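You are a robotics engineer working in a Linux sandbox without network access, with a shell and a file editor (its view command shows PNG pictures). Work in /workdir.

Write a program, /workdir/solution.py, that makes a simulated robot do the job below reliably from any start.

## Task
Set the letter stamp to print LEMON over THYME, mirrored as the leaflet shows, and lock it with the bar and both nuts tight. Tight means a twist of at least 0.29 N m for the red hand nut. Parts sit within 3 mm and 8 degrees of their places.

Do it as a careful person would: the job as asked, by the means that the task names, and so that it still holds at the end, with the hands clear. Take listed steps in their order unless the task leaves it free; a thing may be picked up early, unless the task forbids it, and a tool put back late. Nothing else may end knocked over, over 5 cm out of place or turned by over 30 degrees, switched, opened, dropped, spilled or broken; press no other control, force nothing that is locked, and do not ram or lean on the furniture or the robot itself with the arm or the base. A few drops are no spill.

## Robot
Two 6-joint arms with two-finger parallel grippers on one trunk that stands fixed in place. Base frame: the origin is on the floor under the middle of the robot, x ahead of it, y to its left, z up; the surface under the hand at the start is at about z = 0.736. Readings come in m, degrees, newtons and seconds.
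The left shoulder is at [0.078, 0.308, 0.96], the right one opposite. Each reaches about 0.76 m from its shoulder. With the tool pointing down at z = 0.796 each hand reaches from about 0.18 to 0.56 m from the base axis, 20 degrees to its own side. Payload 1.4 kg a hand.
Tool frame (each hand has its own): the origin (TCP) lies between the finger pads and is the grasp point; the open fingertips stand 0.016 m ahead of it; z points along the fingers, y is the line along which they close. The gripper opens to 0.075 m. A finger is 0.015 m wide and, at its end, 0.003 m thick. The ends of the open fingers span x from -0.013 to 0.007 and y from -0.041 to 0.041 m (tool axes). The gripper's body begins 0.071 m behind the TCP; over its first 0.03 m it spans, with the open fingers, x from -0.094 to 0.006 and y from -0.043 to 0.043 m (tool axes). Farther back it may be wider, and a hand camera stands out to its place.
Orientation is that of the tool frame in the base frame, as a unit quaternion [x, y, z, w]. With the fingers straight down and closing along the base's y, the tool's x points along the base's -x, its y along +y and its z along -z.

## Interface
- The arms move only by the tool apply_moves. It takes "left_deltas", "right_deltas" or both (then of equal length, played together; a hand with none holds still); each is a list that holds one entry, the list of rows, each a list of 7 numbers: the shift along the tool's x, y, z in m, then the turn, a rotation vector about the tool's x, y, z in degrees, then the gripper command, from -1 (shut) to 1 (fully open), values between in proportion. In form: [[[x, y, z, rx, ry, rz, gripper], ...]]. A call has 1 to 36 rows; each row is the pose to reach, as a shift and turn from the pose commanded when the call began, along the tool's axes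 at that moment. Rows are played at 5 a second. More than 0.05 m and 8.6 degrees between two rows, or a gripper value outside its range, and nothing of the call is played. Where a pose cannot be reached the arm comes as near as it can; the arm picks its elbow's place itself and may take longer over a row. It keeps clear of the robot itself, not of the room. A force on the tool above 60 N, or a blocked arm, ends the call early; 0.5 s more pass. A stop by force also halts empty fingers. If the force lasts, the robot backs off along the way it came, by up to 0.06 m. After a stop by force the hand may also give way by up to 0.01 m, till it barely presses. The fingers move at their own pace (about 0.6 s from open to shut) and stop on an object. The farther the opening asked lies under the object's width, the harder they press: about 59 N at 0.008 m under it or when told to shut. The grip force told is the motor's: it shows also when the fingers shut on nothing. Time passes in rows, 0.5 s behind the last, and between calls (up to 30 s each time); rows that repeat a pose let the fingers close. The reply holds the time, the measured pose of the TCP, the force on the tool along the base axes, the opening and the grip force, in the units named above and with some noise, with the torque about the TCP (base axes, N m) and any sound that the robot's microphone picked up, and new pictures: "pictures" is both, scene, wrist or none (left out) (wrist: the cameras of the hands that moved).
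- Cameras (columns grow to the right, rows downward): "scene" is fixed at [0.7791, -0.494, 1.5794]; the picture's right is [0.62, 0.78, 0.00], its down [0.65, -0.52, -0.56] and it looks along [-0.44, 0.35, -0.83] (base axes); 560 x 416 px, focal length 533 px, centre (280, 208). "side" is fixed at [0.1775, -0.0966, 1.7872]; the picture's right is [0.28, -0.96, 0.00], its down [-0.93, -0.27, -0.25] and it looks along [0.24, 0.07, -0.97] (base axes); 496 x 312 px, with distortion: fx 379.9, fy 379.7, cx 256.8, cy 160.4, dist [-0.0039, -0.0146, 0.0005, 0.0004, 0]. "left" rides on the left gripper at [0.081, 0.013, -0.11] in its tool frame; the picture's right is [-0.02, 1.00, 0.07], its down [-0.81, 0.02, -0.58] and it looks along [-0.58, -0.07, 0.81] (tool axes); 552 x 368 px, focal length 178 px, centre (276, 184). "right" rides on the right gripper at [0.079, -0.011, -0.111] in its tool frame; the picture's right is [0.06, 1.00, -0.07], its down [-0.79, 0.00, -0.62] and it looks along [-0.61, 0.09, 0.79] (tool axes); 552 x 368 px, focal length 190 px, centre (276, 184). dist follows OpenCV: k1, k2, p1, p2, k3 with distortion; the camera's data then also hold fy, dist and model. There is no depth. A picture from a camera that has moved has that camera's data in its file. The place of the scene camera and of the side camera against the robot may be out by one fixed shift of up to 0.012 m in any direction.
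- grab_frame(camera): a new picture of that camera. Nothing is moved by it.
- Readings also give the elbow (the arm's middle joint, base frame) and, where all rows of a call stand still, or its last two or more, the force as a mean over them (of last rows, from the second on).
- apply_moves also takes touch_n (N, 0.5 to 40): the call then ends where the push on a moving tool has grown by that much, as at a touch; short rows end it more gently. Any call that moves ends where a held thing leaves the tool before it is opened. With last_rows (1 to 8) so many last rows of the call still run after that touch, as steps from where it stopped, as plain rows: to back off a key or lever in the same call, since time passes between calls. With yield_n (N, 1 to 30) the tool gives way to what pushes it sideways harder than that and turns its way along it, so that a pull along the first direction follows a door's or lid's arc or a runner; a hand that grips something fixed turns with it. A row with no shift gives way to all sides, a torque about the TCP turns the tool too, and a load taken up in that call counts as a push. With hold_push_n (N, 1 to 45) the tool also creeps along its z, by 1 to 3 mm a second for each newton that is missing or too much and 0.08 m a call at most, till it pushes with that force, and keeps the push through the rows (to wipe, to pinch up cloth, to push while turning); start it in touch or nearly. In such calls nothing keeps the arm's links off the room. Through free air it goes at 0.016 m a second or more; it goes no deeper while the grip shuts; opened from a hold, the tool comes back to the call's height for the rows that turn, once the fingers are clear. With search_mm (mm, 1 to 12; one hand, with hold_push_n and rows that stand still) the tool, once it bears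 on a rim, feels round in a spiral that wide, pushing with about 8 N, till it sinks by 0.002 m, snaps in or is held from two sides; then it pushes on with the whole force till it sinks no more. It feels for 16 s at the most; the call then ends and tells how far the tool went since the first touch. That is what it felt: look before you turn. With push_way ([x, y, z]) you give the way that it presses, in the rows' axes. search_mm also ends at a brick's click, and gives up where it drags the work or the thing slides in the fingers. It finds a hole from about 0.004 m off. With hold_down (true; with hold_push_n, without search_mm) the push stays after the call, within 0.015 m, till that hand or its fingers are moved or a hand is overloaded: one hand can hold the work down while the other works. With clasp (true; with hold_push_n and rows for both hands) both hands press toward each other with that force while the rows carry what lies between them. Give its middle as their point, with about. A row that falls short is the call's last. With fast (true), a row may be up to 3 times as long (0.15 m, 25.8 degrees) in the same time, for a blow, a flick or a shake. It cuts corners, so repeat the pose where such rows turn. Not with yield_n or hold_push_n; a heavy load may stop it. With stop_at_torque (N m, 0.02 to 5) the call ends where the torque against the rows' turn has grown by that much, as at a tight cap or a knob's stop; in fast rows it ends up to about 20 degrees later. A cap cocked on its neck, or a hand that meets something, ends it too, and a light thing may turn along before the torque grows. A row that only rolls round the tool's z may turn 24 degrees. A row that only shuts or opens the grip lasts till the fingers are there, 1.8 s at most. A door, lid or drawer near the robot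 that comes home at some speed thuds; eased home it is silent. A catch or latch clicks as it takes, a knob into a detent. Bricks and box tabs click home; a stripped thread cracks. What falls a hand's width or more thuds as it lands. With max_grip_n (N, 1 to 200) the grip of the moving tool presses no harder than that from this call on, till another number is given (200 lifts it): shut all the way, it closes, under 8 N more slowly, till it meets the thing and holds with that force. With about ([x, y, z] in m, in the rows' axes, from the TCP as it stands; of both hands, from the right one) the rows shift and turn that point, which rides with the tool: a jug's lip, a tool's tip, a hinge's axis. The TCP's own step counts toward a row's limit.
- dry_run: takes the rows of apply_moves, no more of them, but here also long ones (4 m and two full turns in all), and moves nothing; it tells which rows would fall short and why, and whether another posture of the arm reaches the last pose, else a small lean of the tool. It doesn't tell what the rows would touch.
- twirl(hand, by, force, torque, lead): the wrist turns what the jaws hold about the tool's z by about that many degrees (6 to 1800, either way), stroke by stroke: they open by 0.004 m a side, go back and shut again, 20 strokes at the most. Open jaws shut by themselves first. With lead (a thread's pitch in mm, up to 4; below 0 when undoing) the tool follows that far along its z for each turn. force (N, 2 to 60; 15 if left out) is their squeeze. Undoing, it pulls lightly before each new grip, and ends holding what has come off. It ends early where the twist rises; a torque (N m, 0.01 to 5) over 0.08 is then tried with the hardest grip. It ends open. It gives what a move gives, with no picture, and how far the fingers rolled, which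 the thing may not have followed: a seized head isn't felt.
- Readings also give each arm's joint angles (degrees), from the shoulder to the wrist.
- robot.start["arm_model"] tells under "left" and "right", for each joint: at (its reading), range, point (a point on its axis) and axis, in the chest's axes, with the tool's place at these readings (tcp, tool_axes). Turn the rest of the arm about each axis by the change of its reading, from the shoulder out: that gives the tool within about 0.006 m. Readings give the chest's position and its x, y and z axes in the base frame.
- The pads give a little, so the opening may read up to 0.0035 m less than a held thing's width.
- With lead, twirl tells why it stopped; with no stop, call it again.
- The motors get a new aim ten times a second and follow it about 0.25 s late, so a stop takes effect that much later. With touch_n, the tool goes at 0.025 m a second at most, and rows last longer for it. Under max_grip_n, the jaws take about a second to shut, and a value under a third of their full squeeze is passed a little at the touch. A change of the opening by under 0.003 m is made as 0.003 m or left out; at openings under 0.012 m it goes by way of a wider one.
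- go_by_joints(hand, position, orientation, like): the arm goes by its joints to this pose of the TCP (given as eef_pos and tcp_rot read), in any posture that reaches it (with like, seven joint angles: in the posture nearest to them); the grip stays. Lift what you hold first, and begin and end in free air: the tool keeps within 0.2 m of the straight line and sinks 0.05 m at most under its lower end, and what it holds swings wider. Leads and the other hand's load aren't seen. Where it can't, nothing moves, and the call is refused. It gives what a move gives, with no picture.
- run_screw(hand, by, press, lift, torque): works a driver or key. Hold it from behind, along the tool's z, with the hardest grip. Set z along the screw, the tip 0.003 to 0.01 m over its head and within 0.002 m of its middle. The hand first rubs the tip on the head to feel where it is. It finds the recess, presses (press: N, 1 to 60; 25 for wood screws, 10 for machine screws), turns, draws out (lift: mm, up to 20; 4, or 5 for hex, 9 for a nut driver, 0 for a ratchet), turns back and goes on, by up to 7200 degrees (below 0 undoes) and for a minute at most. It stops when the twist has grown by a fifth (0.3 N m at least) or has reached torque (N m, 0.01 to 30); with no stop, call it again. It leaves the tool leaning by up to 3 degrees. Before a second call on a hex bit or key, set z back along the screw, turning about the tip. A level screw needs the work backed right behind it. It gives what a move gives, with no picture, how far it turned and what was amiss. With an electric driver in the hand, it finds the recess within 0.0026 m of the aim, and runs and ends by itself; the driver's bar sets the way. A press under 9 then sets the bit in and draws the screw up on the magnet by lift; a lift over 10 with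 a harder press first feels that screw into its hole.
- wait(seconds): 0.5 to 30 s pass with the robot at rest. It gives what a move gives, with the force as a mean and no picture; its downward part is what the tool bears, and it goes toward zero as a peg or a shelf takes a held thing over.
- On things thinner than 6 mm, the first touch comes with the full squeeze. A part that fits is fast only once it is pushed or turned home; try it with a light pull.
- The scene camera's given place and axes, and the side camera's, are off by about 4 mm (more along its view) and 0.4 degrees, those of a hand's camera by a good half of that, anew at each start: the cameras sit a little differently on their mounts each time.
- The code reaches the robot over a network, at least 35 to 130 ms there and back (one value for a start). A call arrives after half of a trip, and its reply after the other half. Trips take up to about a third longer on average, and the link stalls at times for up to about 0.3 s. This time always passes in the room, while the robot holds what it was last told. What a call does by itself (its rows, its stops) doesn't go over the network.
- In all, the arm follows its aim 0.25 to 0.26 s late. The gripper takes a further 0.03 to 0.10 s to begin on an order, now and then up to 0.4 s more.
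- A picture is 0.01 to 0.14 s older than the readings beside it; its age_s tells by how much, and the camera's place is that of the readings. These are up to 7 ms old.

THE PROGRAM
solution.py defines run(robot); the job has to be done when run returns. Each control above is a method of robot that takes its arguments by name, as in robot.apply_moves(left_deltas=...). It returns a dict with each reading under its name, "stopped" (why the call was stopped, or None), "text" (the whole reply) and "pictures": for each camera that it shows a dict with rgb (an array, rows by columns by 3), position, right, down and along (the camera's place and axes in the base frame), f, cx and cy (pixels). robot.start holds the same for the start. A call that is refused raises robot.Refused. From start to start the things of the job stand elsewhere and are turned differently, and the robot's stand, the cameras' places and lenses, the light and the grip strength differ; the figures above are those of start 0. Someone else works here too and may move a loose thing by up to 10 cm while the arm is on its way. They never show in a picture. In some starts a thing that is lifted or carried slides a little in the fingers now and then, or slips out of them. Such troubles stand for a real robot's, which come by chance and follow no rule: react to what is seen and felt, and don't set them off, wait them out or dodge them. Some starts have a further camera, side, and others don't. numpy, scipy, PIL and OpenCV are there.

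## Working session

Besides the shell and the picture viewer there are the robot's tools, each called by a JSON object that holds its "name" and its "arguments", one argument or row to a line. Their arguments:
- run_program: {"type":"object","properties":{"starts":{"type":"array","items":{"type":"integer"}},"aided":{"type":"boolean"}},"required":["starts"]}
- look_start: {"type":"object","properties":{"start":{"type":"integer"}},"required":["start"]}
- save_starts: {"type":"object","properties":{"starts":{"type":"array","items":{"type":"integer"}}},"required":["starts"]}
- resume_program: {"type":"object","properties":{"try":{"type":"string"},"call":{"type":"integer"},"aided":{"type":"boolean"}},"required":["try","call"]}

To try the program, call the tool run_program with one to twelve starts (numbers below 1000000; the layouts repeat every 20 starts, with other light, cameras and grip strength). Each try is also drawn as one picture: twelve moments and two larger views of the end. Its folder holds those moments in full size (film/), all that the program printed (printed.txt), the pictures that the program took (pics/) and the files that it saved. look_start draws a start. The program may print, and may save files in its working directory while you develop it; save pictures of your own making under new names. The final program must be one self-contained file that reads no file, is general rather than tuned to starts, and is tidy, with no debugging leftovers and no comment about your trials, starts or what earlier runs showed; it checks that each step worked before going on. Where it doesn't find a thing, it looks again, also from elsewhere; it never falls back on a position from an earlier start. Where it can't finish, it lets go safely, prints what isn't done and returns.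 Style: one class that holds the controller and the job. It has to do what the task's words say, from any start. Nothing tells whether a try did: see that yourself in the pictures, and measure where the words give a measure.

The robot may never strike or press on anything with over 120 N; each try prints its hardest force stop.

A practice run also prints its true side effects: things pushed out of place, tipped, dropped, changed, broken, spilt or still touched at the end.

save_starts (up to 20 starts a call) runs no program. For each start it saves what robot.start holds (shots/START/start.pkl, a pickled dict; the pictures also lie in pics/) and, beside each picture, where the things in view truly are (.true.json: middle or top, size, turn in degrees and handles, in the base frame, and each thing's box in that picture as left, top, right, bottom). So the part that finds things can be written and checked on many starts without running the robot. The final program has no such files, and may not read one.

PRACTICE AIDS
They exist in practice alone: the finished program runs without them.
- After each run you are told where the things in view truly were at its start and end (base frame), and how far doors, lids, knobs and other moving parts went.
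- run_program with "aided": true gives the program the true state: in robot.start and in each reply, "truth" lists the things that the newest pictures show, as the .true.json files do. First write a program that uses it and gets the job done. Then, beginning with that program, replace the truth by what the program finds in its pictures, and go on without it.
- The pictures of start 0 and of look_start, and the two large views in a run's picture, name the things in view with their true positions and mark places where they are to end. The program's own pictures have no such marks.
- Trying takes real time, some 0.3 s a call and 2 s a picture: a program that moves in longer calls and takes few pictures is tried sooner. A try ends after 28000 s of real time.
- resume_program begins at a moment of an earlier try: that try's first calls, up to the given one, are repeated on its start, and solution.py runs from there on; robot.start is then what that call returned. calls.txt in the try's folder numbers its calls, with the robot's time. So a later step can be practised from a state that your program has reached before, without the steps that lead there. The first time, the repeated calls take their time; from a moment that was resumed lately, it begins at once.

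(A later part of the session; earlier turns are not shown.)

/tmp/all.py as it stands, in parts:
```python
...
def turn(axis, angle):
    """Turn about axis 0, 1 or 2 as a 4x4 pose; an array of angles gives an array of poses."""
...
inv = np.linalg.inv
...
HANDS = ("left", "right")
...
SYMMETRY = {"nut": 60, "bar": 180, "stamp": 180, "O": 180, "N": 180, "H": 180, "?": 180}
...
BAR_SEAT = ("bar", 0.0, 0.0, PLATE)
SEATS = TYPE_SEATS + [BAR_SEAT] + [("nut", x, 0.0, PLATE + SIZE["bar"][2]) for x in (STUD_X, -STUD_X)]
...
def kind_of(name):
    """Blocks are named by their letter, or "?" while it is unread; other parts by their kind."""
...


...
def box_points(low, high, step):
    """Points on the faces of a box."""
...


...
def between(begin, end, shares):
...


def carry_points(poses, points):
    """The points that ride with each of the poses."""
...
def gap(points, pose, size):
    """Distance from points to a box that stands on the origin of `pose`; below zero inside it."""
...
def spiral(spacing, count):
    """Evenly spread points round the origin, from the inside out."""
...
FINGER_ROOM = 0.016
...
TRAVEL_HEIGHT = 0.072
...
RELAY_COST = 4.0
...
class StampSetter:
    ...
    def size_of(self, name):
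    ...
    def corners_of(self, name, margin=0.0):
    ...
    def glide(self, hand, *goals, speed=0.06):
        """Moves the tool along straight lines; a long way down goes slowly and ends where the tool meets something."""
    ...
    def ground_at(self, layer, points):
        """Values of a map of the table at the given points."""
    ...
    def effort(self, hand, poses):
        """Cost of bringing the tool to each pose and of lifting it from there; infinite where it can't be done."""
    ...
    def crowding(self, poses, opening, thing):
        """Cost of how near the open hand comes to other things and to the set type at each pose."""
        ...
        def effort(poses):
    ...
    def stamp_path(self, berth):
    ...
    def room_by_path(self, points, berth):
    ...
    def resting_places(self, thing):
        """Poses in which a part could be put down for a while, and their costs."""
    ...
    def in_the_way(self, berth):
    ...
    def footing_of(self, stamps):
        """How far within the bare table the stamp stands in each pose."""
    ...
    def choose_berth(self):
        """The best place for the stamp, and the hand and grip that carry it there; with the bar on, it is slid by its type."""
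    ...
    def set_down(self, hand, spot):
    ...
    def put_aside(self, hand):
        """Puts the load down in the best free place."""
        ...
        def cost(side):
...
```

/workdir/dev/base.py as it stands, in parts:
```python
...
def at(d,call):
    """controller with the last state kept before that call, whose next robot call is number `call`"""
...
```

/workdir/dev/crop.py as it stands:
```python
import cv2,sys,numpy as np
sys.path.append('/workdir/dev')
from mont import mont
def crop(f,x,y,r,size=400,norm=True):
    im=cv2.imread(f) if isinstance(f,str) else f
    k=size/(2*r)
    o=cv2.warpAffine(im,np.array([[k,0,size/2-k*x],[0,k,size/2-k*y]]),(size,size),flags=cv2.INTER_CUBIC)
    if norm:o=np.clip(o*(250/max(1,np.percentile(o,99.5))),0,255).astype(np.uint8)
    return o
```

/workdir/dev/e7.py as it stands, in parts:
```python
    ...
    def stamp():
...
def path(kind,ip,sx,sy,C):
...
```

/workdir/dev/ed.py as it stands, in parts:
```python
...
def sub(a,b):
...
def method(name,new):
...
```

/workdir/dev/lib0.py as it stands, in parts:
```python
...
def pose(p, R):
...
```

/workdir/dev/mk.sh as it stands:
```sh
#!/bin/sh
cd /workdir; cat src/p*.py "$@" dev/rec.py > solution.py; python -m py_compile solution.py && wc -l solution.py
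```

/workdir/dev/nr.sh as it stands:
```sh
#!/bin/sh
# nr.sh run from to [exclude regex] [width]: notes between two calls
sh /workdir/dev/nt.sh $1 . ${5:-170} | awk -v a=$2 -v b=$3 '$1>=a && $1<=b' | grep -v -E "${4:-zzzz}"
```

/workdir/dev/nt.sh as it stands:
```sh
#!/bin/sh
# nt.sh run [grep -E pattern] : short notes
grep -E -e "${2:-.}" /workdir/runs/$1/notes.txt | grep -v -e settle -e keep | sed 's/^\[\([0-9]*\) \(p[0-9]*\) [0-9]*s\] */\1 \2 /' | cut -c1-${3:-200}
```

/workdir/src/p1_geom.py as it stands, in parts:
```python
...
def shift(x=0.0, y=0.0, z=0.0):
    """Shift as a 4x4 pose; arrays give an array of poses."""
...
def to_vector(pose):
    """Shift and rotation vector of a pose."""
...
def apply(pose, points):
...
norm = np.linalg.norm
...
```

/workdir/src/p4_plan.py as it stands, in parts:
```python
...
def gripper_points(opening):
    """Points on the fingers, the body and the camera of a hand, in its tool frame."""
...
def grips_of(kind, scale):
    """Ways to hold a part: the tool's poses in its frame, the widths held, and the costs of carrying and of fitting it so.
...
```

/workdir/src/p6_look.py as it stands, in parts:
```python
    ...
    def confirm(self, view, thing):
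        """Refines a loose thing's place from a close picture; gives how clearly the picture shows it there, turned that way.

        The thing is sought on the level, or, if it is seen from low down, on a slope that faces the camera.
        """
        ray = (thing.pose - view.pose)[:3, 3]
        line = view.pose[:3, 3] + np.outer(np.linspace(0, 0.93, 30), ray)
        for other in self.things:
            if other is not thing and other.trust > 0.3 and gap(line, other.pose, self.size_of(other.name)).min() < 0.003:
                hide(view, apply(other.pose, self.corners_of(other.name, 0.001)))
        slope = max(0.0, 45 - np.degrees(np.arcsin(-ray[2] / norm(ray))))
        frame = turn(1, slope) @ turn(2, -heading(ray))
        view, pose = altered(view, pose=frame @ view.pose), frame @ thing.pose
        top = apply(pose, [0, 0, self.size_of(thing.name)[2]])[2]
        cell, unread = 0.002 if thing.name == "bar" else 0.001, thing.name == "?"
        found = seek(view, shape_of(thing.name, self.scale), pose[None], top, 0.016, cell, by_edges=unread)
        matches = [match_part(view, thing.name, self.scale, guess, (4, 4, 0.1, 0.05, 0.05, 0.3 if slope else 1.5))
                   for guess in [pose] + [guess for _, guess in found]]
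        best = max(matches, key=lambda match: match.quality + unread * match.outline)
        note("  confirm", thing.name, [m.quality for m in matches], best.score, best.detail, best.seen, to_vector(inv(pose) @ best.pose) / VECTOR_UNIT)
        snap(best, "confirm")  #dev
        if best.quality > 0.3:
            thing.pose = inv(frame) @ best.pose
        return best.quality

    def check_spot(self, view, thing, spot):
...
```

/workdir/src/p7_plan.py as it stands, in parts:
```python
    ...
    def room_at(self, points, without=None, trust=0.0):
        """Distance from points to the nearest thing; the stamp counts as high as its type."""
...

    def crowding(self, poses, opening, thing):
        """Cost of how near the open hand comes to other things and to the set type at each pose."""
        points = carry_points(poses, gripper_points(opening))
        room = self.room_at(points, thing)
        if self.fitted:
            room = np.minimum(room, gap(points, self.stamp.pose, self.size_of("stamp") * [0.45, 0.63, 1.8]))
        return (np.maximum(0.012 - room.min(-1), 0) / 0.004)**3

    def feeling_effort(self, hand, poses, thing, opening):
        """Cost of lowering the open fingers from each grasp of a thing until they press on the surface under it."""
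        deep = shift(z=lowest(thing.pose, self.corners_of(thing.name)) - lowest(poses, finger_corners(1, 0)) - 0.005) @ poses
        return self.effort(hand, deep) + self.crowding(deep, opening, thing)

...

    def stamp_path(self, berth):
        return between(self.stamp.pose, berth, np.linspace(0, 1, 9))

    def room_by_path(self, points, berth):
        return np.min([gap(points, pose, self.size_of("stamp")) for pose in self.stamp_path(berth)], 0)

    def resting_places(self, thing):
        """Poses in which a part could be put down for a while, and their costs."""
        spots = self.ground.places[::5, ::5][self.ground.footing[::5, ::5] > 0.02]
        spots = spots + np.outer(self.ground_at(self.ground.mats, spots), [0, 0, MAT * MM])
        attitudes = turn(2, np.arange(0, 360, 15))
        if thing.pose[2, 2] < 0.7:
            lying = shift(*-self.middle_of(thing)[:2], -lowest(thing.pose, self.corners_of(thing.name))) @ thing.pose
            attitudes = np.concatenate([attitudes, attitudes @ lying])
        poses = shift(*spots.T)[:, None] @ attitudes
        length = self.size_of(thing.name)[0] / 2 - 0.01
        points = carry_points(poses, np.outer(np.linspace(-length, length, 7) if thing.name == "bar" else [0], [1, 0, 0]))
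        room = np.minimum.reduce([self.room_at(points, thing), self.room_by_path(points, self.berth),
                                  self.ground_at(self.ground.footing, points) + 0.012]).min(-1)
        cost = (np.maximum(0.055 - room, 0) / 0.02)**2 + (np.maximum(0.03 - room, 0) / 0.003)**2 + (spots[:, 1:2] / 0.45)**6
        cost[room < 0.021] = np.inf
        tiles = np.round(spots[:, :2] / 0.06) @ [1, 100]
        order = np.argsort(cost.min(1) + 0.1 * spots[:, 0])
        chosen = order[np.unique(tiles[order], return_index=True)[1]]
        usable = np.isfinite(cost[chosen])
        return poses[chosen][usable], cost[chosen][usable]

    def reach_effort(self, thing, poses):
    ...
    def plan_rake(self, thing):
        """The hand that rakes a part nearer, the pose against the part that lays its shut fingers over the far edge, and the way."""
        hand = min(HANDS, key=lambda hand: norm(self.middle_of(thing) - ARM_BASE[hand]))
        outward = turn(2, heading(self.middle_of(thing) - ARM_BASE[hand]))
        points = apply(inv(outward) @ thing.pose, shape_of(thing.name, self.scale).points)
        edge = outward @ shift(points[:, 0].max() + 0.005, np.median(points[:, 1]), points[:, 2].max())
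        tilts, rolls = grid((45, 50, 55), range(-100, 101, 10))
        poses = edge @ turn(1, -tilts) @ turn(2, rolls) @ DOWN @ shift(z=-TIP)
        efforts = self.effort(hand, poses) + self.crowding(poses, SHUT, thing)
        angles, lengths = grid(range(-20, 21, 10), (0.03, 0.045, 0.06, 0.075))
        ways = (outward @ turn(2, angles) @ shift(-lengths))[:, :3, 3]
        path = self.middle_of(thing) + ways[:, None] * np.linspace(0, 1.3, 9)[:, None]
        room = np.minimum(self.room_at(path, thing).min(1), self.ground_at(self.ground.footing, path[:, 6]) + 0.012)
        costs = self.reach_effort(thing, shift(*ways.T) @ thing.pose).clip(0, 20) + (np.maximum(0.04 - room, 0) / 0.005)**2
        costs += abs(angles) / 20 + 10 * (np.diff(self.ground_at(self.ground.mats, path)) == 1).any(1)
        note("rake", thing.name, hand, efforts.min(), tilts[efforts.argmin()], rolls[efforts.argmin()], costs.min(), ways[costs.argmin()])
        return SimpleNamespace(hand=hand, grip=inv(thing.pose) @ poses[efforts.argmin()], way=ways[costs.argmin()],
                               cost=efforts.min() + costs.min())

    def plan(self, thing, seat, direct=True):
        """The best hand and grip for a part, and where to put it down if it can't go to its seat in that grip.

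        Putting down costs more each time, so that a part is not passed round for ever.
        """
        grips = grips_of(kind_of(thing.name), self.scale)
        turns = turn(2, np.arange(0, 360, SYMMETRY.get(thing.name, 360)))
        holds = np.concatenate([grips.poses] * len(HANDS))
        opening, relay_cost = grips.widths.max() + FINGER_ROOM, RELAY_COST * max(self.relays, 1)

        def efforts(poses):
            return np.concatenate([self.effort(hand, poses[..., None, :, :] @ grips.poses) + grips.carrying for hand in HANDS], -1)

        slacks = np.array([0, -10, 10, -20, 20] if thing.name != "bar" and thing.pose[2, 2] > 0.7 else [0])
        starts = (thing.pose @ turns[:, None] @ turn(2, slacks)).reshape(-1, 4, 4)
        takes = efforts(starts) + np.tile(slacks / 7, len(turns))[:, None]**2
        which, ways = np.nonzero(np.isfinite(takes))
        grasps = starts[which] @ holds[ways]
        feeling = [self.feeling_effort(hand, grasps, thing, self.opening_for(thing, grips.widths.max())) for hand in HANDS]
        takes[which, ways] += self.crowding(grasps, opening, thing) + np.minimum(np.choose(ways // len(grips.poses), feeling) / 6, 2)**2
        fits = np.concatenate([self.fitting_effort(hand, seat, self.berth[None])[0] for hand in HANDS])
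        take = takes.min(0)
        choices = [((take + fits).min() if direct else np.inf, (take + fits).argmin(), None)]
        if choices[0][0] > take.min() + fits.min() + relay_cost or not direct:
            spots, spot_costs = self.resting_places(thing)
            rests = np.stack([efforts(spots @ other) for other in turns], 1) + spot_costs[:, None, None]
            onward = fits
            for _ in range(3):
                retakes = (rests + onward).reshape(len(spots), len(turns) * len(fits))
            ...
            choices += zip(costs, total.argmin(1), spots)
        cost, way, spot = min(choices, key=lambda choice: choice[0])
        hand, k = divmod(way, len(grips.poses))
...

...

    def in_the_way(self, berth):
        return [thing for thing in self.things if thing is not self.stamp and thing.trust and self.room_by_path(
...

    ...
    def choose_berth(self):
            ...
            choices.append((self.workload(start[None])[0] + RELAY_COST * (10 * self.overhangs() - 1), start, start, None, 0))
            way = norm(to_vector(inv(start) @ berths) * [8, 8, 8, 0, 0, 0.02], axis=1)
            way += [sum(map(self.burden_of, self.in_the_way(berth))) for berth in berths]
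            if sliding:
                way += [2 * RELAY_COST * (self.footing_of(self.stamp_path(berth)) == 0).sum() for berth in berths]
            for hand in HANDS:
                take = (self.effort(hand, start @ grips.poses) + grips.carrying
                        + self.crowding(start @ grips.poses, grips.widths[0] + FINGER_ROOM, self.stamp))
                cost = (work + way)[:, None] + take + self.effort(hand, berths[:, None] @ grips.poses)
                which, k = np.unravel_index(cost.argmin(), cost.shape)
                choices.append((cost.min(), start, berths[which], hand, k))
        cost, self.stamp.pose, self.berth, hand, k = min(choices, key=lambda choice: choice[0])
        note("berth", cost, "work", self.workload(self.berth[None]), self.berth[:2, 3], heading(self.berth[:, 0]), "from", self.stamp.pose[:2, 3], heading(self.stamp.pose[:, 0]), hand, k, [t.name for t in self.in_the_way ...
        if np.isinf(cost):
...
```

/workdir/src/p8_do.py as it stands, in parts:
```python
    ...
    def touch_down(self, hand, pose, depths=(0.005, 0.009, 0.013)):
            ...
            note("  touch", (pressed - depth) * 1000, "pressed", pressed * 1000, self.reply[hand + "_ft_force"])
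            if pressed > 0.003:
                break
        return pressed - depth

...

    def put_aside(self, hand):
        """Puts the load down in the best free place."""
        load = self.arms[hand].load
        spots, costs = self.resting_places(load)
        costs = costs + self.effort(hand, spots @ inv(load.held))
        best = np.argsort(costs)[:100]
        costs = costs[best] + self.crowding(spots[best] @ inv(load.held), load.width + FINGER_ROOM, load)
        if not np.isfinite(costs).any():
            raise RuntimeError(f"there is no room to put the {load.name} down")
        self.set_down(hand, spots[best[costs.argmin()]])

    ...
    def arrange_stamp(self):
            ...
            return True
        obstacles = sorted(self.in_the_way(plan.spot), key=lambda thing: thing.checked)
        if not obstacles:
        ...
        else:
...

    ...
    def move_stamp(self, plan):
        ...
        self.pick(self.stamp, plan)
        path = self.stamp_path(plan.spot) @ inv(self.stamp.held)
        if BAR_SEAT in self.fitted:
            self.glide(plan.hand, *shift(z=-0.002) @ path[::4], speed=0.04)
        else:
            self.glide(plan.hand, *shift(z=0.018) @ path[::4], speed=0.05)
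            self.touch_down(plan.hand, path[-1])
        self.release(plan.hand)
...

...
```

```bash
cd /workdir; sed -n '/^def box_points/,/^def grips_of/p' src/p4_plan.py; grep -n -A4 "^def gap\|^def carry_points" src/*.py; cat > dev/t78.py <<'E'
exec(open('/workdir/dev/base.py').read())
for d,c,n in (('046_start317',800,'nut'),('046_start317',250,'T'),('046_start317',250,'H'),('046_start317',250,'bar')):
    J=at(d,c);th=[t for t in J.things if t.name==n][0]
    g=grips_of(kind_of(n),J.scale);spots,c=J.resting_places(th);t0=time.time()
    G=spots[:,None]@g.poses;e=[J.effort(h,G) for h in HANDS];t1=time.time()
    P=np.concatenate([G[np.isfinite(x)] for x in e]);J.crowding(P[:3000],0.04,th)
    print(n,len(spots),len(g.poses),len(P),sum((x<8).sum() for x in e),len(gripper_points(0.04)),t1-t0,(time.time()-t1)*len(P)/3000)
E
python3 dev/t78.py
```

```text
def box_points(low, high, step):
    """Points on the faces of a box."""
    points = np.stack(grid(*(np.linspace(a, b, int((b - a) / step) + 2) for a, b in zip(low, high))), 1)
    return points[((points == low) | (points == high)).any(1)]


def gripper_points(opening):
    """Points on the fingers, the body and the camera of a hand, in its tool frame."""
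    parts = [box_points((-0.094, -0.047, -0.1), (0.012, 0.047, -0.066), 0.02),
             box_points((0.067, -0.027, -0.125), (0.097, 0.027, -0.095), 0.02)]
    for side in (-1, 1):
        tip, pad, root = finger_corners(side, opening).reshape(3, 4, 3)
        rings = np.concatenate([np.linspace(tip, pad, 3, endpoint=False), np.linspace(pad, root, 8)])
        parts += [rings.reshape(-1, 3), (rings[:, :2] + rings[:, 2:]).reshape(-1, 3) / 2]
    return np.concatenate(parts)


def lowest(poses, points):
    """Height of the lowest of the points that ride with each pose."""
    return (poses[..., 2, :3] @ points.T).min(-1) + poses[..., 2, 3]


def ease(count):
    """Shares of a way from 0 to 1, in steps that begin and end gently."""
    return (1 - np.cos(np.linspace(0, np.pi, count + 1))) / 2


def between(begin, end, shares):
    step = to_vector(inv(begin) @ end)
    return np.array([begin @ from_vector(share * step) for share in shares])


def carry_points(poses, points):
    """The points that ride with each of the poses."""
    return points @ np.swapaxes(poses[..., :3, :3], -1, -2) + poses[..., None, :3, 3]


def gap(points, pose, size):
    """Distance from points to a box that stands on the origin of `pose`; below zero inside it."""
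    beyond = abs(apply(inv(pose), points) - [0, 0, size[2] / 2]) - size / 2
    return norm(np.maximum(beyond, 0), axis=-1) + np.minimum(beyond.max(-1), 0)


def nearest_turn(name, pose, like):
    """Of the poses in which a part looks the same, the one that is turned most like another."""
    poses = pose @ turn(2, np.arange(0, 360, SYMMETRY.get(name, 360)))
    return poses[(poses[:, :3, :3] * like[:3, :3]).sum((1, 2)).argmax()]


def along_ray(pose, eye, rise):
    """A pose that is slid along its line of sight until it has risen by that much."""
    ray = (pose - eye)[:3, 3]
    return shift(*ray * rise / min(ray[2], -0.5 * norm(ray))) @ pose


def alike(thing, other, tolerance):
    """Whether two readings show the same part in about the same pose."""
    change = to_vector(inv(other.pose) @ nearest_turn(thing.name, thing.pose, other.pose))
    return thing.name == other.name and norm(change[:3]) < tolerance and norm(change[3:]) < 15


def dipped(scale, side, across, along, height, share=1.0, yaw=0.0):
    """Pose against its seat of a block that is tilted to dip one corner of its foot.

    The corner's place is given in mm from the pocket's corner under it: inward, and up from the rim.
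    """
    corner = np.multiply([-SIZE["block"][0] / 2, side * SIZE["block"][1] / 2, 0], scale * MM)
    place = corner + np.multiply([across, -side * along, POCKET_DEPTH * scale + height], MM)
    return turn(2, yaw) @ shift(*place) @ turn(1, -15 * share) @ turn(0, -9.5 * side * share) @ shift(*-corner)


def hooked(place, hole, along, aside, height, pitch=0.0, yaw=0.0):
    """Pose of a part that is tilted about its hole, which lies at `hole` on its x; the offsets from `place` are in mm."""
    return place @ shift(along * MM, aside * MM, height * MM) @ turn(2, yaw) @ turn(1, pitch) @ shift(-hole)


def tween(*steps):
    """Values for each row, from steps that give the row at which they are reached and then the values."""
    rows, *columns = np.transpose(steps)
    return np.transpose([np.interp(np.arange(rows[-1] + 1), rows, column) for column in columns])


def spiral(spacing, count):
    """Evenly spread points round the origin, from the inside out."""
    steps = np.arange(count)
    return spacing * steps[:, None]**0.5 * np.stack([np.cos(2.4 * steps), np.sin(2.4 * steps)], 1)


def wobble(steps, amplitudes, period):
    """Adds a swing that dies away at both ends."""
    rows = np.arange(len(steps))
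    return steps + np.outer(np.sin(2 * np.pi * rows / period) * np.minimum(rows, rows[::-1]).clip(0, 5) / 5, amplitudes)


def insertion(press):
    """The way of a block into its pocket, as arguments of dipped; the aim lies deeper by `press` mm."""
    return tween((0, 4, 4.5, 3, 1, 0), (4, 4, 4.5, -4.5, 1, 0), (12, 1, -8, -4.5 - press, 1, 0), (20, -7, -6, -5.5 - press, 1, 0),
                 (36, -5, -6, -8 - press / 2, 0, 0), (40, -3, -3, -10, 0, 2), (44, 3, 2, -10, 0, -2), (48, 0, 0, -13, 0, 0))


# The way of the bar down its stud, as arguments of hooked.
BAR_PITCH = 14
SINKING = wobble(tween((0, 0, 0, -5, BAR_PITCH, 0), (8, -1, 0, -7, 12, 0), (28, 0, 0, -12, 9, 0)), [0, 4, 0, 0, 0], 10)
LOWERING = wobble(tween((0, 0, 0, -12, 9, 0), (25, -1, 0, -10, 1, 0), (60, -1, 0, -21, -3, 0), (66, 0, 0, -21, 0, 0)),
                  [0, 0, 0, 0, 2.5], 9)


def upright(hand, poses, roll=0.0):
    """Level poses in the same places, turned so that the wrist of a hand on a nut there is rolled that far."""
    level = turn(2, heading((poses[..., :3, 3] - ARM_BASE[hand]).T) - 90 - roll)
    level[..., :3, 3] = poses[..., :3, 3]
    return level


@lru_cache(maxsize=None)
def grips_of(kind, scale):
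src/p4_plan.py:83:def carry_points(poses, points):
src/p4_plan.py-84-    """The points that ride with each of the poses."""
src/p4_plan.py-85-    return points @ np.swapaxes(poses[..., :3, :3], -1, -2) + poses[..., None, :3, 3]
src/p4_plan.py-86-
src/p4_plan.py-87-
src/p4_plan.py:88:def gap(points, pose, size):
src/p4_plan.py-89-    """Distance from points to a box that stands on the origin of `pose`; below zero inside it."""
src/p4_plan.py-90-    beyond = abs(apply(inv(pose), points) - [0, 0, size[2] / 2]) - size / 2
src/p4_plan.py-91-    return norm(np.maximum(beyond, 0), axis=-1) + np.minimum(beyond.max(-1), 0)
src/p4_plan.py-92-
nut 1248 39 13476 13476 272 0.22428154945373535 2.0232937002182005
T 1152 108 12679 12679 272 0.17265748977661133 4.486486911296844Traceback (most recent call last):
  File "/workdir/dev/t78.py", line 3, in <module>
    J=at(d,c);th=[t for t in J.things if t.name==n][0]
                 ~~~~~~~~~~~~~~~~~~~~~~~~~~~~~~~~~~^^^
IndexError: list index out of range
```

```bash
cd /workdir; cat > /tmp/e.py <<'E'
exec(open('/workdir/dev/ed.py').read())
method('crowding','''    def crowding(self, poses, opening, thing):
        """Cost of how near the open hand comes to other things and to the set type at each pose."""
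        rooms = []
        for batch in np.array_split(poses, 1 + len(poses) // 1000):
            points = carry_points(batch, gripper_points(opening))
            room, low = np.ones(points.shape[:2]), points[..., 2] < self.table + TRAVEL_HEIGHT + 0.01
            room[low] = self.room_at(points[low], thing)
            if self.fitted and thing is self.stamp:
                room = np.minimum(room, gap(points, thing.pose, self.size_of("stamp") * [0.45, 0.63, 1.8]))
            rooms.append(room.min(1))
        return (np.maximum(0.012 - np.concatenate(rooms), 0) / 0.004)**3
''')
sub('''        attitudes = turn(2, np.arange(0, 360, 15))
''','''        attitudes = turn(2, np.arange(0, SYMMETRY.get(thing.name, 360), 15))
''')
sub('''np.concatenate([attitudes, attitudes @ lying])''','''np.concatenate([attitudes, turn(2, np.arange(0, 360, 15)) @ lying])''')
sub('''        """Poses in which a part could be put down for a while, and their costs."""''','''        """Poses in which a part could be put down for a while, a row for those that look the same, and the rows' costs."""''')
sub('''        return poses[chosen][usable], cost[chosen][usable]
''','''        return poses[chosen][usable][:, None] @ same_turns(thing.name), cost[chosen][usable][:, None]
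''')
sub('''def nearest_turn(name, pose, like):
    """Of the poses in which a part looks the same, the one that is turned most like another."""
    poses = pose @ turn(2, np.arange(0, 360, SYMMETRY.get(name, 360)))
''','''def same_turns(name):
    return turn(2, np.arange(0, 360, SYMMETRY.get(name, 360)))


def nearest_turn(name, pose, like):
    """Of the poses in which a part looks the same, the one that is turned most like another."""
    poses = pose @ same_turns(name)
''')
sub('''        grips = grips_of(kind_of(thing.name), self.scale)
        turns = turn(2, np.arange(0, 360, SYMMETRY.get(thing.name, 360)))
''','''        grips, turns = grips_of(kind_of(thing.name), self.scale), same_turns(thing.name)
''')
sub('''            return np.concatenate([self.effort(hand, poses[..., None, :, :] @ grips.poses) + grips.carrying for hand in HANDS], -1)
''','''            cost = np.concatenate([self.effort(hand, poses[:, None] @ grips.poses) + grips.carrying for hand in HANDS], 1)
            which, ways = np.nonzero(np.isfinite(cost))
            cost[which, ways] += self.crowding(poses[which] @ holds[ways], opening, thing)
            return cost
''')
sub('''        takes[which, ways] += self.crowding(grasps, opening, thing) + np.minimum(''','''        takes[which, ways] += np.minimum(''')
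s=open('/workdir/src/p7_plan.py').read()
a=s.index('            rests = np.stack([efforts');b=s.index('        cost, way, spot = min(choices')
s=s[:a]+'''            rests = efforts(spots.reshape(-1, 4, 4)).reshape(len(spots), len(turns), len(holds)) + spot_costs[..., None]
            onward = fits
            for _ in range(3):
                relays = relay_cost + rests + (rests + onward).min((1, 2), keepdims=True, initial=12 * relay_cost)
                onward = np.minimum(fits, relays.min((0, 1), initial=np.inf))
            total = (take + relays).reshape(-1, len(holds))
            choices += zip(total.min(1), total.argmin(1), spots.reshape(-1, 4, 4))
'''+s[b:]
open('/workdir/src/p7_plan.py','w').write(s)
method('put_aside','''    def put_aside(self, hand):
        """Puts the load down in the best free place."""
        load = self.arms[hand].load
        spots, costs = self.resting_places(load)
        spots, costs = spots.reshape(-1, 4, 4), (costs + self.effort(hand, spots @ inv(load.held))).ravel()
        costs += self.crowding(spots @ inv(load.held), load.width + FINGER_ROOM, load)
        if not np.isfinite(costs).any():
            raise RuntimeError(f"there is no room to put the {load.name} down")
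        self.set_down(hand, spots[costs.argmin()])
''')
E
cat dev/ed.py; python3 /tmp/e.py; sh dev/mk.sh; cat > dev/t78.py <<'E'
exec(open('/workdir/dev/base.py').read())
import resource
for d,c,n in (('046_start317',800,'nut'),('046_start317',250,'T'),('046_start317',250,'Y'),('046_start317',250,'bar'),('046_start214',94,'?')):
    J=at(d,c);th=[t for t in J.things if t.name==n and t.trust][0];t0=time.time()
    J.berth=J.stamp.pose
    J.plan(th,[s for s in SEATS if s[0]==n or n=='?'][0],n!='?');print(time.time()-t0,resource.getrusage(0).ru_maxrss/1000)
E
python3 dev/t78.py
```

```text
import re,glob
def _file(pat):
    F=[f for f in sorted(glob.glob('/workdir/src/p*.py')) if re.search(pat,open(f).read(),re.M)];assert len(F)==1,(pat,F);return F[0]
def sub(a,b):
    f=_file(re.escape(a));s=open(f).read();assert s.count(a)==1,(f,a,s.count(a));open(f,'w').write(s.replace(a,b))
def method(name,new):
    f=_file(r'^    def '+name+r'\(');s=open(f).read();m=re.search(r'^    def '+name+r'\(.*?(?=\n+    def |\n+    # ---|\n+def |\n+class |\n*\Z)',s,re.S|re.M)
    a,b=s[:m.start()],s[m.end():]
    open(f,'w').write(a+new.strip('\n')+b if new.strip() else a.rstrip('\n')+b)
def function(name,new):
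    f=_file(r'^def '+name+r'\(');s=open(f).read();m=re.search(r'^def '+name+r'\(.*?(?=\n+[^\s]|\n*\Z)',s,re.S|re.M)
    a,b=s[:m.start()],s[m.end():]
    open(f,'w').write(a+new.strip('\n')+b if new.strip() else a.rstrip('\n')+b)
2210 solution.py
plan nut right cost 29.44 take 0.45 grip 30 slack 0 tilt 38.81 [0.47, -0.16]
1.249483585357666 247.368
plan T right cost 1.32 take 0.49 grip 66 slack 0 tilt 10.23 direct
0.09767007827758789 308.62
plan Y right cost 14.51 take 8.38 grip 13 slack -20 tilt 1.11 [0.45, -0.04]
2.213469982147217 310.692
plan bar left cost inf take inf grip 0 slack 0 tilt 50.21 direct
0.08308577537536621 310.692
plan ? right cost 11.48 take 4.7 grip 35 slack 0 tilt 49.48 [0.53, -0.34]
14.488096475601196 315.94
```

```bash
cd /workdir; sh dev/nr.sh 046_start214 86 130 "settle|berth" 170 | head -40; sh dev/nr.sh 046_start214 300 314 "berth" 230;  sh dev/nr.sh 046_start214 1095 1106 "berth" 230
```

```text
87 p43 near ? 0.02 []
89 p44 near ? 0.02 []
89 p44 plan ? left cost 11.1 take 0.52 grip 26 slack 0 tilt 39.98 [0.33 0.22]
91 p45 confirm ? [0 0.54] 0.6 0 1 [0.03 -2.4 -8.4 0.14 0 0]
93 p46 confirm ? [0] 0 0 0.39 [-0.07 -1.5 0.22 -0.02 -0 -0.01]
93 p46 SETBACK a part was not in its place
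96 p47 near ? 0.02 [[? 0.63]]
96 p47 at (!L -8,-3,3;-43;T90)
96 p47 plan ? left cost 14.06 take 3.49 grip 26 slack 0 tilt 39.98 [0.33 0.22]
98 p48 confirm ? [0.14 0.6] 0.67 0 1 [0.04 -2.6 -1.3 0.21 0.01 0.01]
100 p49 confirm ? [0] 0 0 0.48 [0.22 -1.2 -0.85 -0.02 -0 -0.01]
100 p49 SETBACK a part was not in its place
103 p50 near ? 0.02 [[? 0.58]]
103 p50 at (!L -7,-3,3;-20;T90)
103 p50 plan ? left cost 16.91 take 6.34 grip 26 slack 0 tilt 39.98 [0.33 0.22]
106 p51 confirm ? [0.04 0.54] 0.6 0 1 [0.02 -2.5 -3.6 0.44 0 0]
108 p52 confirm ? [0.03] 0.03 0 0.33 [0.06 -1.5 -0.23 -0.02 -0 -0.01]
108 p52 SETBACK a part was not in its place
111 p53 near ? 0.02 [[? 0.67]]
111 p53 at (!L -7,-4,3;-34;T90)
111 p53 rake ? left 0.64 45 -20 10.21 [-0.06 0 0]
113 p54 confirm ? [0 0.48] 0.54 0.91 1 [0.52 5.9 0.93 0.07 -0 0.01]
115 p55 confirm ? [0 0.55] 0.62 0.78 1 [1.8 6.3 -0.23 -0.15 0.05 -0.01]
117 p55 touch -2.95 pressed 2.05 [-1.1 -0.1 4.8]
118 p55 touch -3.46 pressed 5.54 [-3.5 0.4 5.2]
123 p56 near ? 0.02 []
123 p56 near ? 0.14 []
125 p57 near ? 0.02 []
125 p57 near ? 0.14 []
127 p58 near ? 0.02 []
129 p59 near ? 0.02 []
301 p136 confirm ? [0 0.59] 0.66 0 1 [0.11 -2.5 -6.7 0.05 0.01 0.01]
303 p137 confirm ? [0.24 0.54] 0.6 0 1 [1.6 -2.4 -5.6 0.11 0 0.03]
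306 p137 touch -6.85 pressed -1.85 [-13.9 2.4 5.5]
307 p137 touch -6.51 pressed 2.49 [-16.3 2 8.4]
308 p137 touch -6.86 pressed 6.14 [1.6 -2.8 12.1]
310 p138 confirm ? [0] 0 0 0 [0 -0 -0 0 -0 -0]
313 p138 SETBACK the hand was hindered
314 p138 rake ? left 2.09 45 10 10.66 [-0.07 -0.01 0]
1098 p316 touch -5.48 pressed -0.48 [-5.5 -1.1 3.6]
1099 p316 touch -6.1 pressed 2.9 [-5.9 -5 19.2]
1100 p316 touch -9.17 pressed 3.83 [-7.5 -10.6 31.9]
1102 p317 confirm nut [0.59 0.71] 0.78 0.93 1 [-2.1 0.87 0.29 -0 0.01 -0.04]
1105 p317 SETBACK the hand was hindered
1106 p317 plan nut left cost 4.85 take 0.43 grip 30 slack 0 tilt 37.98 [0.35 0.07]
```

```bash
cd /workdir; cat dev/lg.py; grep -E "^\[(109[4-9]|110[0-5]) " runs/046_start214/notes.txt | cut -c1-220; python3 dev/lg.py 046_start214 1097 1098 1099 1100 1101 1103 1104 1105 | cut -c1-260
```

```text
# lg.py RUN call [call...] : prints the text of these replies (short)
import sys,pickle,re,numpy as np
L=pickle.load(open(f'/workdir/runs/{sys.argv[1]}/log.pkl','rb'))
for c in sys.argv[2:]:
    n,kw,o=L[int(c)];t=o.get('text','')
    keep=[l for l in t.split('\n') if not re.match(r'(left|right|chest|t:)',l)]
    hs=[h for h in('left','right') if h+'_deltas' in kw]
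    print(c,n,{k:(len(v[0]) if 'deltas' in k else v) for k,v in kw.items()},'|',' '.join(keep)[:420],[(o[h+'_eef_pos'],o[h+'_joint angles'],o[h+'_opening'],o[h+'_ft_force']) for h in hs])
[1094 p316 1932s]   confirm nut [0.35 0.71] 0.79 0.98 1 [1.3 -5 -0.93 -0 0.01 -0.05]
[1095 p316 1934s]   settle [2.3 2.8 1.3] dq [-0.62 3.7 1.3 -5.3 -0.46 -0.84] res [0.26 -0.01 -0.22 -0.38 -0.13 0.28] trim [-0.09 -0.11 0.12 0.09 0.19 0]
[1096 p316 1935s]   settle [0.11 0.5 -0.46] dq [0.26 -0.01 -0.22 -0.38 -0.13 0.28] res [0.03 0.21 -0.23 0.22 -0.13 -0.15] trim [-0.05 -0.12 0.01 0.01 0.18 0.03]
[1098 p316 1938s]   touch -5.48 pressed -0.48 [-5.5 -1.1 3.6]
[1099 p316 1939s]   touch -6.1 pressed 2.9 [-5.9 -5 19.2]
[1100 p316 1940s]   touch -9.17 pressed 3.83 [-7.5 -10.6 31.9]
[1102 p317 1941s]   confirm nut [0.59 0.71] 0.78 0.93 1 [-2.1 0.87 0.29 -0 0.01 -0.04]
[1103 p317 1943s]   settle [6.7 10.9 -0.69] dq [0.78 0.85 0.54 -4.3 -1.4 0.99] res [0.54 0.86 0.2 -3.8 -1.6 0.89] trim [-0.04 -0.05 -0.1 0.05 0.17 0.02]
[1104 p317 1944s]   settle [6.6 10.9 -0.91] dq [0.54 0.86 0.2 -3.8 -1.6 0.89] res [0.34 0.9 0.27 -4 -2.1 0.63] trim [-0.04 -0.05 -0.1 0.05 0.17 0.02]
[1105 p317 1946s]   settle [6.5 11.2 -1] dq [0.34 0.9 0.27 -4 -2.1 0.63] res [0.47 0.91 0.29 -4 -1.9 0.78] trim [-0.04 -0.05 -0.1 0.05 0.17 0.02]
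[1105 p317 1946s] SETBACK the hand was hindered
1097 apply_moves {'right_deltas': 3, 'fast': True} |  [([0.3705, -0.1819, 0.7653], [15.9, 21.7, 0.0, 137.8, -5.1, 71.4, -35.9], 0.0396, [-5.2, -0.2, 3.2])]
1098 apply_moves {'right_deltas': 5, 'fast': True} |  [([0.3703, -0.1822, 0.7536], [15.9, 24.1, 0.0, 138.5, -8.5, 71.4, -35.8], 0.0396, [-5.5, -1.1, 3.6])]
1099 apply_moves {'right_deltas': 3, 'fast': True} |  [([0.3694, -0.1812, 0.7523], [15.8, 24.4, 0.0, 138.5, -8.6, 71.0, -35.5], 0.0396, [-5.9, -5.0, 19.2])]
1100 apply_moves {'right_deltas': 4, 'fast': True} |  [([0.3676, -0.1817, 0.749], [15.8, 25.1, 0.0, 138.4, -8.6, 71.1, -35.5], 0.0396, [-7.5, -10.6, 31.9])]
1101 apply_moves {'right_deltas': 4, 'fast': True} |  [([0.3699, -0.179, 0.7521], [17.3, 25.1, 0.0, 135.8, -4.4, 73.5, -34.7], 0.0396, [-7.4, -11.5, 25.6])]
1103 apply_moves {'right_deltas': 4, 'fast': True} |  [([0.3691, -0.1786, 0.7514], [17.7, 25.1, 0.0, 136.2, -5.0, 74.0, -34.5], 0.0392, [-6.8, -15.1, 32.9])]
1104 apply_moves {'right_deltas': 4, 'fast': True} |  [([0.3692, -0.1786, 0.7516], [17.8, 25.0, 0.0, 136.1, -4.9, 74.3, -34.4], 0.0392, [-8.5, -14.1, 31.2])]
1105 apply_moves {'right_deltas': 4, 'fast': True} |  [([0.3693, -0.1789, 0.7517], [17.7, 25.0, 0.0, 136.1, -4.9, 74.3, -34.4], 0.0392, [-6.7, -12.2, 32.3])]
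```

```bash
cd /workdir; python3 dev/pv.py 046_start214 f 45 46 316 317
```

```text
(no output)
```

View /workdir/dev/a.png

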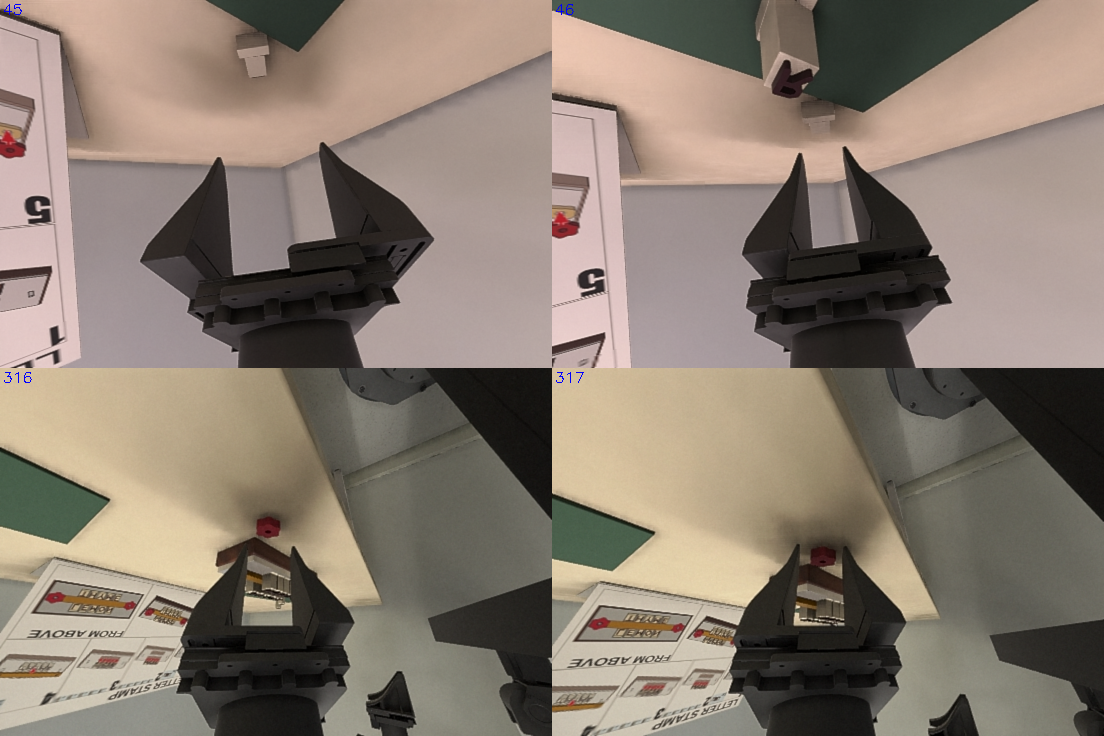

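```bash
cd /workdir; cat > dev/t79.py <<'E'
# t79.py RUN... : when did spares / mats move
import sys,pickle,numpy as np
for d in sys.argv[1:]:
    L=pickle.load(open(f'/workdir/runs/{d}/log.pkl','rb'));last={};p=-1
    for k,(n,kw,o) in enumerate(L):
        if not o['pictures']: continue
        p+=1
        for t in o.get('truth') or []:
            if 'mat' in t['name'] or t['name'][:8] in('letter a','letter r'):
                v=np.array([*t['centre'][:2],t['yaw']])
                if t['name'] in last:
                    k0,p0,v0=last[t['name']];e=(v-v0)*[1000,1000,1]
                    if abs(e).max()>2.5: print(d,t['name'],k0,f'p{p0}','->',k,f'p{p}',e.round(0))
                last[t['name']]=(k,p,v)
E
python3 dev/t79.py $(ls runs | grep -E '^04[3-6]'); cat runs/04[56]*/notes.txt | grep ' touch ' | python3 -c "
import sys,re,numpy as np
A=np.array([[float(x) for x in re.findall(r'-?[\d.]+',l.split('touch')[1])] for l in sys.stdin])
for lo,hi in ((-9,.5),(.5,1),(1,1.5),(1.5,2),(2,2.5),(2.5,3),(3,4),(4,6),(6,9),(9,30)):
    m=(A[:,1]>lo)&(A[:,1]<=hi);print(lo,hi,m.sum(),np.percentile(A[m,4],[5,50,90,99,100]).round(1))"
```

```text
043_start106 short type mat 1080 p254 -> 1103 p257 [ 2. -8.  4.]
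043_start113 short type mat 197 p64 -> 203 p65 [ 0. -3.  0.]
043_start113 short type mat 203 p65 -> 238 p72 [  0. -10.  -2.]
043_start113 short type mat 279 p83 -> 290 p84 [-2. -4.  2.]
043_start217 long type mat 895 p235 -> 903 p236 [ 3.  1. -1.]
043_start217 letter a block 940 p247 -> 942 p248 [12. -3.  2.]
043_start217 long type mat 940 p247 -> 942 p248 [11. -2.  2.]
043_start217 letter a block 963 p255 -> 970 p256 [ 9.  2. -1.]
043_start217 long type mat 963 p255 -> 970 p256 [9. 1. 0.]
045_start112 short type mat 96 p42 -> 113 p45 [  8. -20.  16.]
046_start214 letter r block 318 p140 -> 327 p141 [-34.   2.  17.]
046_start214 long type mat 318 p140 -> 327 p141 [-24.  -7.  17.]
046_start214 letter a block 292 p132 -> 332 p143 [-15. -15.  17.]
046_start301 letter a block 588 p161 -> 601 p162 [-15.  48. -23.]
046_start301 long type mat 584 p159 -> 601 p162 [ -4.  34. -24.]
046_start301 letter r block 323 p94 -> 609 p165 [  5.  20. -23.]
-9 0.5 107 [-0.   2.7  5.1  8.   9.7]
0.5 1 52 [1.  3.3 5.7 8.3 8.4]
1 1.5 60 [2.2 4.1 7.4 8.2 8.3]
1.5 2 70 [ 2.9  5.   8.5 12.7 13.9]
2 2.5 73 [ 3.6  6.6  9.3 12.3 12.9]
2.5 3 111 [ 3.8  7.5 10.4 16.4 19.2]
3 4 252 [ 4.3  8.2 12.9 26.  33. ]
4 6 519 [ 5.3 10.3 14.9 22.8 27.6]
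6 9 390 [ 7.1 12.1 17.8 28.8 30.1]
9 30 33 [ 8.3 14.7 19.6 19.9 20. ]
```

```bash
cd /workdir; sh dev/nr.sh 046_start301 556 612 "settle" 190 | head -40; python3 dev/pv.py 046_start301 f 159 160 161 162
```

```text
557 p153 load 0.75 [-0.2 0.65 -0.03 0.01 0.01 0] 0.84 0.89
559 p154 load 0.89 [-0.19 0.61 0.02 0 -0 -0] 0.76 0.95
562 p154 touch 2.46 pressed 7.46 [5.3 3.4 11.9]
568 p155 confirm nut [0.81 0.82] 0.91 0.97 1 [0.66 2.3 0.01 -0 0 -0.1]
568 p155 berth 4.24 work [1.6] [0.42 -0.01] 110 from [0.54 -0.13] 88.84 right 136 []
572 p157 stamp [0.62 0.62] 0.99 [-0.14 0.37 -1.2 -0.35 0 0.2]
574 p158 stamp [0.68 0.68] 0.97 [1.5 -0.37 -0.88 -0.48 -0.02 0.21]
577 p158 touch 1.01 pressed 6.01 [-8.8 -2.3 10]
579 p158 grip 4.8 4.89 54.2 [2 0 2.8]
580 p158 SETBACK the load slipped out
580 p158 DROPPED stamp
581 p158 berth 3.47 work [1.6] [0.42 -0.01] 110 from [0.48 -0.07] 99.95 right 135 []
582 p158 restated None [-0.14 -0.54 2.6 0.07 0.01 0.15]
586 p160 stamp [0.35 0.52 0.52] 0.96 [-10.8 -6.7 0.7 -0.76 -0.1 -1.8]
588 p161 stamp [0.51 0.51 0.51] 0.96 [-1.4 -0.13 0.04 -0.72 -0.2 -0.13]
591 p161 touch 0.42 pressed 5.42 [7.7 2.5 10.8]
593 p161 grip 4.8 4.89 53.9 [1.3 0 3.3]
595 p161 touch 0.48 pressed 5.48 [0.7 -2.3 9.6]
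601 p162 stamp [0.54 0.54 0.54] 0.96 [-0.35 -6.8 1.9 -0.63 0.07 -5.7]
603 p163 near bar 0.02 []
603 p163 near bar 0.14 []
605 p164 near bar 0.02 []
605 p164 near bar 0.14 []
607 p164 restated None [0 0 -0 0 -0 0]
```

View /workdir/dev/a.png

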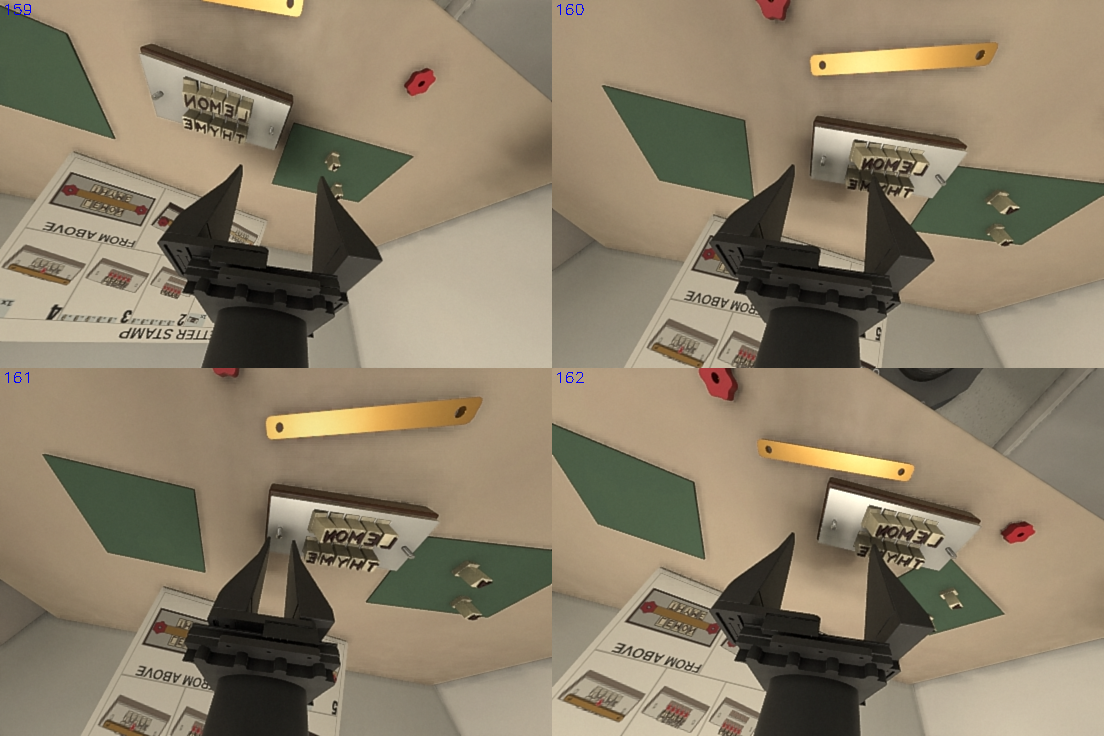

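```bash
cd /workdir; cat > /tmp/e.py <<'E'
exec(open('/workdir/dev/ed.py').read())
method('stamp_path','''    def stamp_path(self, berth):
        """The stamp's way to a berth: straight, or bowed so that it keeps off the mats and the table's edge."""
        shares = np.linspace(0, 1, 9)
        paths = shift(*spiral(0.012, 30).T[..., None] * np.sin(np.pi * shares)) @ between(self.stamp.pose, berth, shares)
        return paths[np.minimum(self.footing_of(paths), 0.016).sum(1).round(4).argmax()]
''')
method('room_by_path','''    def room_by_path(self, points, path):
        return np.min([gap(points, pose, self.size_of("stamp")) for pose in path], 0)
''')
sub('self.room_by_path(points, self.berth)','self.room_by_path(points, self.stamp_path(self.berth))')
method('in_the_way','''    def in_the_way(self, path):
        return [thing for thing in self.things if thing is not self.stamp and thing.trust and self.room_by_path(
            apply(thing.pose, box_points(*self.corners_of(thing.name)[[4, 1]], 0.03)), path).min() < 0.012]
''')
sub('''            way = norm(to_vector(inv(start) @ berths) * [8, 8, 8, 0, 0, 0.02], axis=1)
            way += [sum(map(self.burden_of, self.in_the_way(berth))) for berth in berths]
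            if sliding:
                way += [2 * RELAY_COST * (self.footing_of(self.stamp_path(berth)) == 0).sum() for berth in berths]
''','''            paths = np.array([self.stamp_path(berth) for berth in berths])
            way = norm(to_vector(inv(paths[:, :-1]) @ paths[:, 1:]) * [8, 8, 8, 0, 0, 0.02], axis=2).sum(1)
            way += [sum(map(self.burden_of, self.in_the_way(path))) for path in paths]
            way += (1 + sliding) * RELAY_COST * (self.footing_of(paths[:, 2:]) == 0).sum(1)
''')
sub('''                cost = (work + way)[:, None] + take + self.effort(hand, berths[:, None] @ grips.poses)
''','''                cost = (work + way)[:, None] + take + self.effort(hand, paths[:, 4::4, None] @ grips.poses).max(1)
''')
sub('[t.name for t in self.in_the_way(self.berth)]','[t.name for t in self.in_the_way(self.stamp_path(self.berth))], self.footing_of(self.stamp_path(self.berth)).min() * 1000')
sub('sorted(self.in_the_way(plan.spot), key','sorted(self.in_the_way(self.stamp_path(plan.spot)), key')
sub('''        path = self.stamp_path(plan.spot) @ inv(self.stamp.held)
        if BAR_SEAT in self.fitted:
            self.glide(plan.hand, *shift(z=-0.002) @ path[::4], speed=0.04)
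        else:
            self.glide(plan.hand, *shift(z=0.018) @ path[::4], speed=0.05)
''','''        path = self.stamp_path(plan.spot)[::2] @ inv(self.stamp.held)
        if BAR_SEAT in self.fitted:
            self.glide(plan.hand, *shift(z=-0.002) @ path, speed=0.04)
        else:
            self.glide(plan.hand, *shift(z=0.018) @ path, speed=0.05)
''')
sub('''10 * (np.diff(self.ground_at(self.ground.mats, path)) == 1).any(1)''','''30 * (np.diff(self.ground_at(self.ground.mats, path)) == 1).cumsum(1).sum(1)''')
sub('''            if pressed > 0.003:
''','''            if pressed * max(self.reply[hand + "_ft_force"][2] / 10, 1) > 0.003:
''')
sub('''            thing.pose = inv(frame) @ best.pose
        return best.quality
''','''            thing.pose = inv(frame) @ best.pose
        return max(best.quality, 0.25 * (1 - matches[0].seen))
''')
E
python3 /tmp/e.py; sh dev/mk.sh; grep -n -A6 "^def to_vector" src/p1_geom.py; cat > dev/t80.py <<'E'
# berth choice at the first state after the look round
exec(open('/workdir/dev/base.py').read())
import re
for d in sys.argv[1:]:
    d,_,c=d.partition(':')
    N=[l for l in open(f'/workdir/runs/{d}/notes.txt') if '] berth' in l and int(l[1:].split()[0])>=int(c or 0)][0]
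    c=int(N[1:].split()[0]);J=at(d,c+1);print(d,'old',N.split('] ',1)[1].strip()[:150]);t0=time.time();print('            new',end=' ');J.choose_berth()
print(time.time()-t0)
E
python3 dev/t80.py 045_start112 046_start301:568 046_start317 046_start317:600 046_start317:688 046_start302 046_start303 046_start306 046_start314 045_start109 045_start100
```

```text
2213 solution.py
47:def to_vector(pose):
48-    """Shift and rotation vector of a pose."""
49-    spin = Rotation.from_matrix(pose[..., :3, :3]).as_rotvec(degrees=True)
50-    return np.concatenate([pose[..., :3, 3], spin], -1)
51-
52-
53-def apply(pose, points):
045_start112 old berth 17.42 work [13.6] [0.4 -0.08] -80 from [0.52 0.03] -91.98 left 46 [bar]
            new Traceback (most recent call last):
  File "/workdir/dev/t80.py", line 7, in <module>
    c=int(N[1:].split()[0]);J=at(d,c+1);print(d,'old',N.split('] ',1)[1].strip()[:150]);t0=time.time();print('            new',end=' ');J.choose_berth()
                                                                                                                                        ~~~~~~~~~~~~~~^^
  File "/tmp/all.py", line 1624, in choose_berth
    way = norm(to_vector(inv(paths[:, :-1]) @ paths[:, 1:]) * [8, 8, 8, 0, 0, 0.02], axis=2).sum(1)
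               ~~~~~~~~~^^^^^^^^^^^^^^^^^^^^^^^^^^^^^^^^^^^
  File "/tmp/all.py", line 49, in to_vector
    spin = Rotation.from_matrix(pose[..., :3, :3]).as_rotvec(degrees=True)
           ~~~~~~~~~~~~~~~~~~~~^^^^^^^^^^^^^^^^^^^
  File "scipy/spatial/transform/_rotation.pyx", line 1128, in scipy.spatial.transform._rotation.Rotation.from_matrix
ValueError: Expected `matrix` to have shape (3, 3) or (N, 3, 3), got (400, 8, 3, 3)
```

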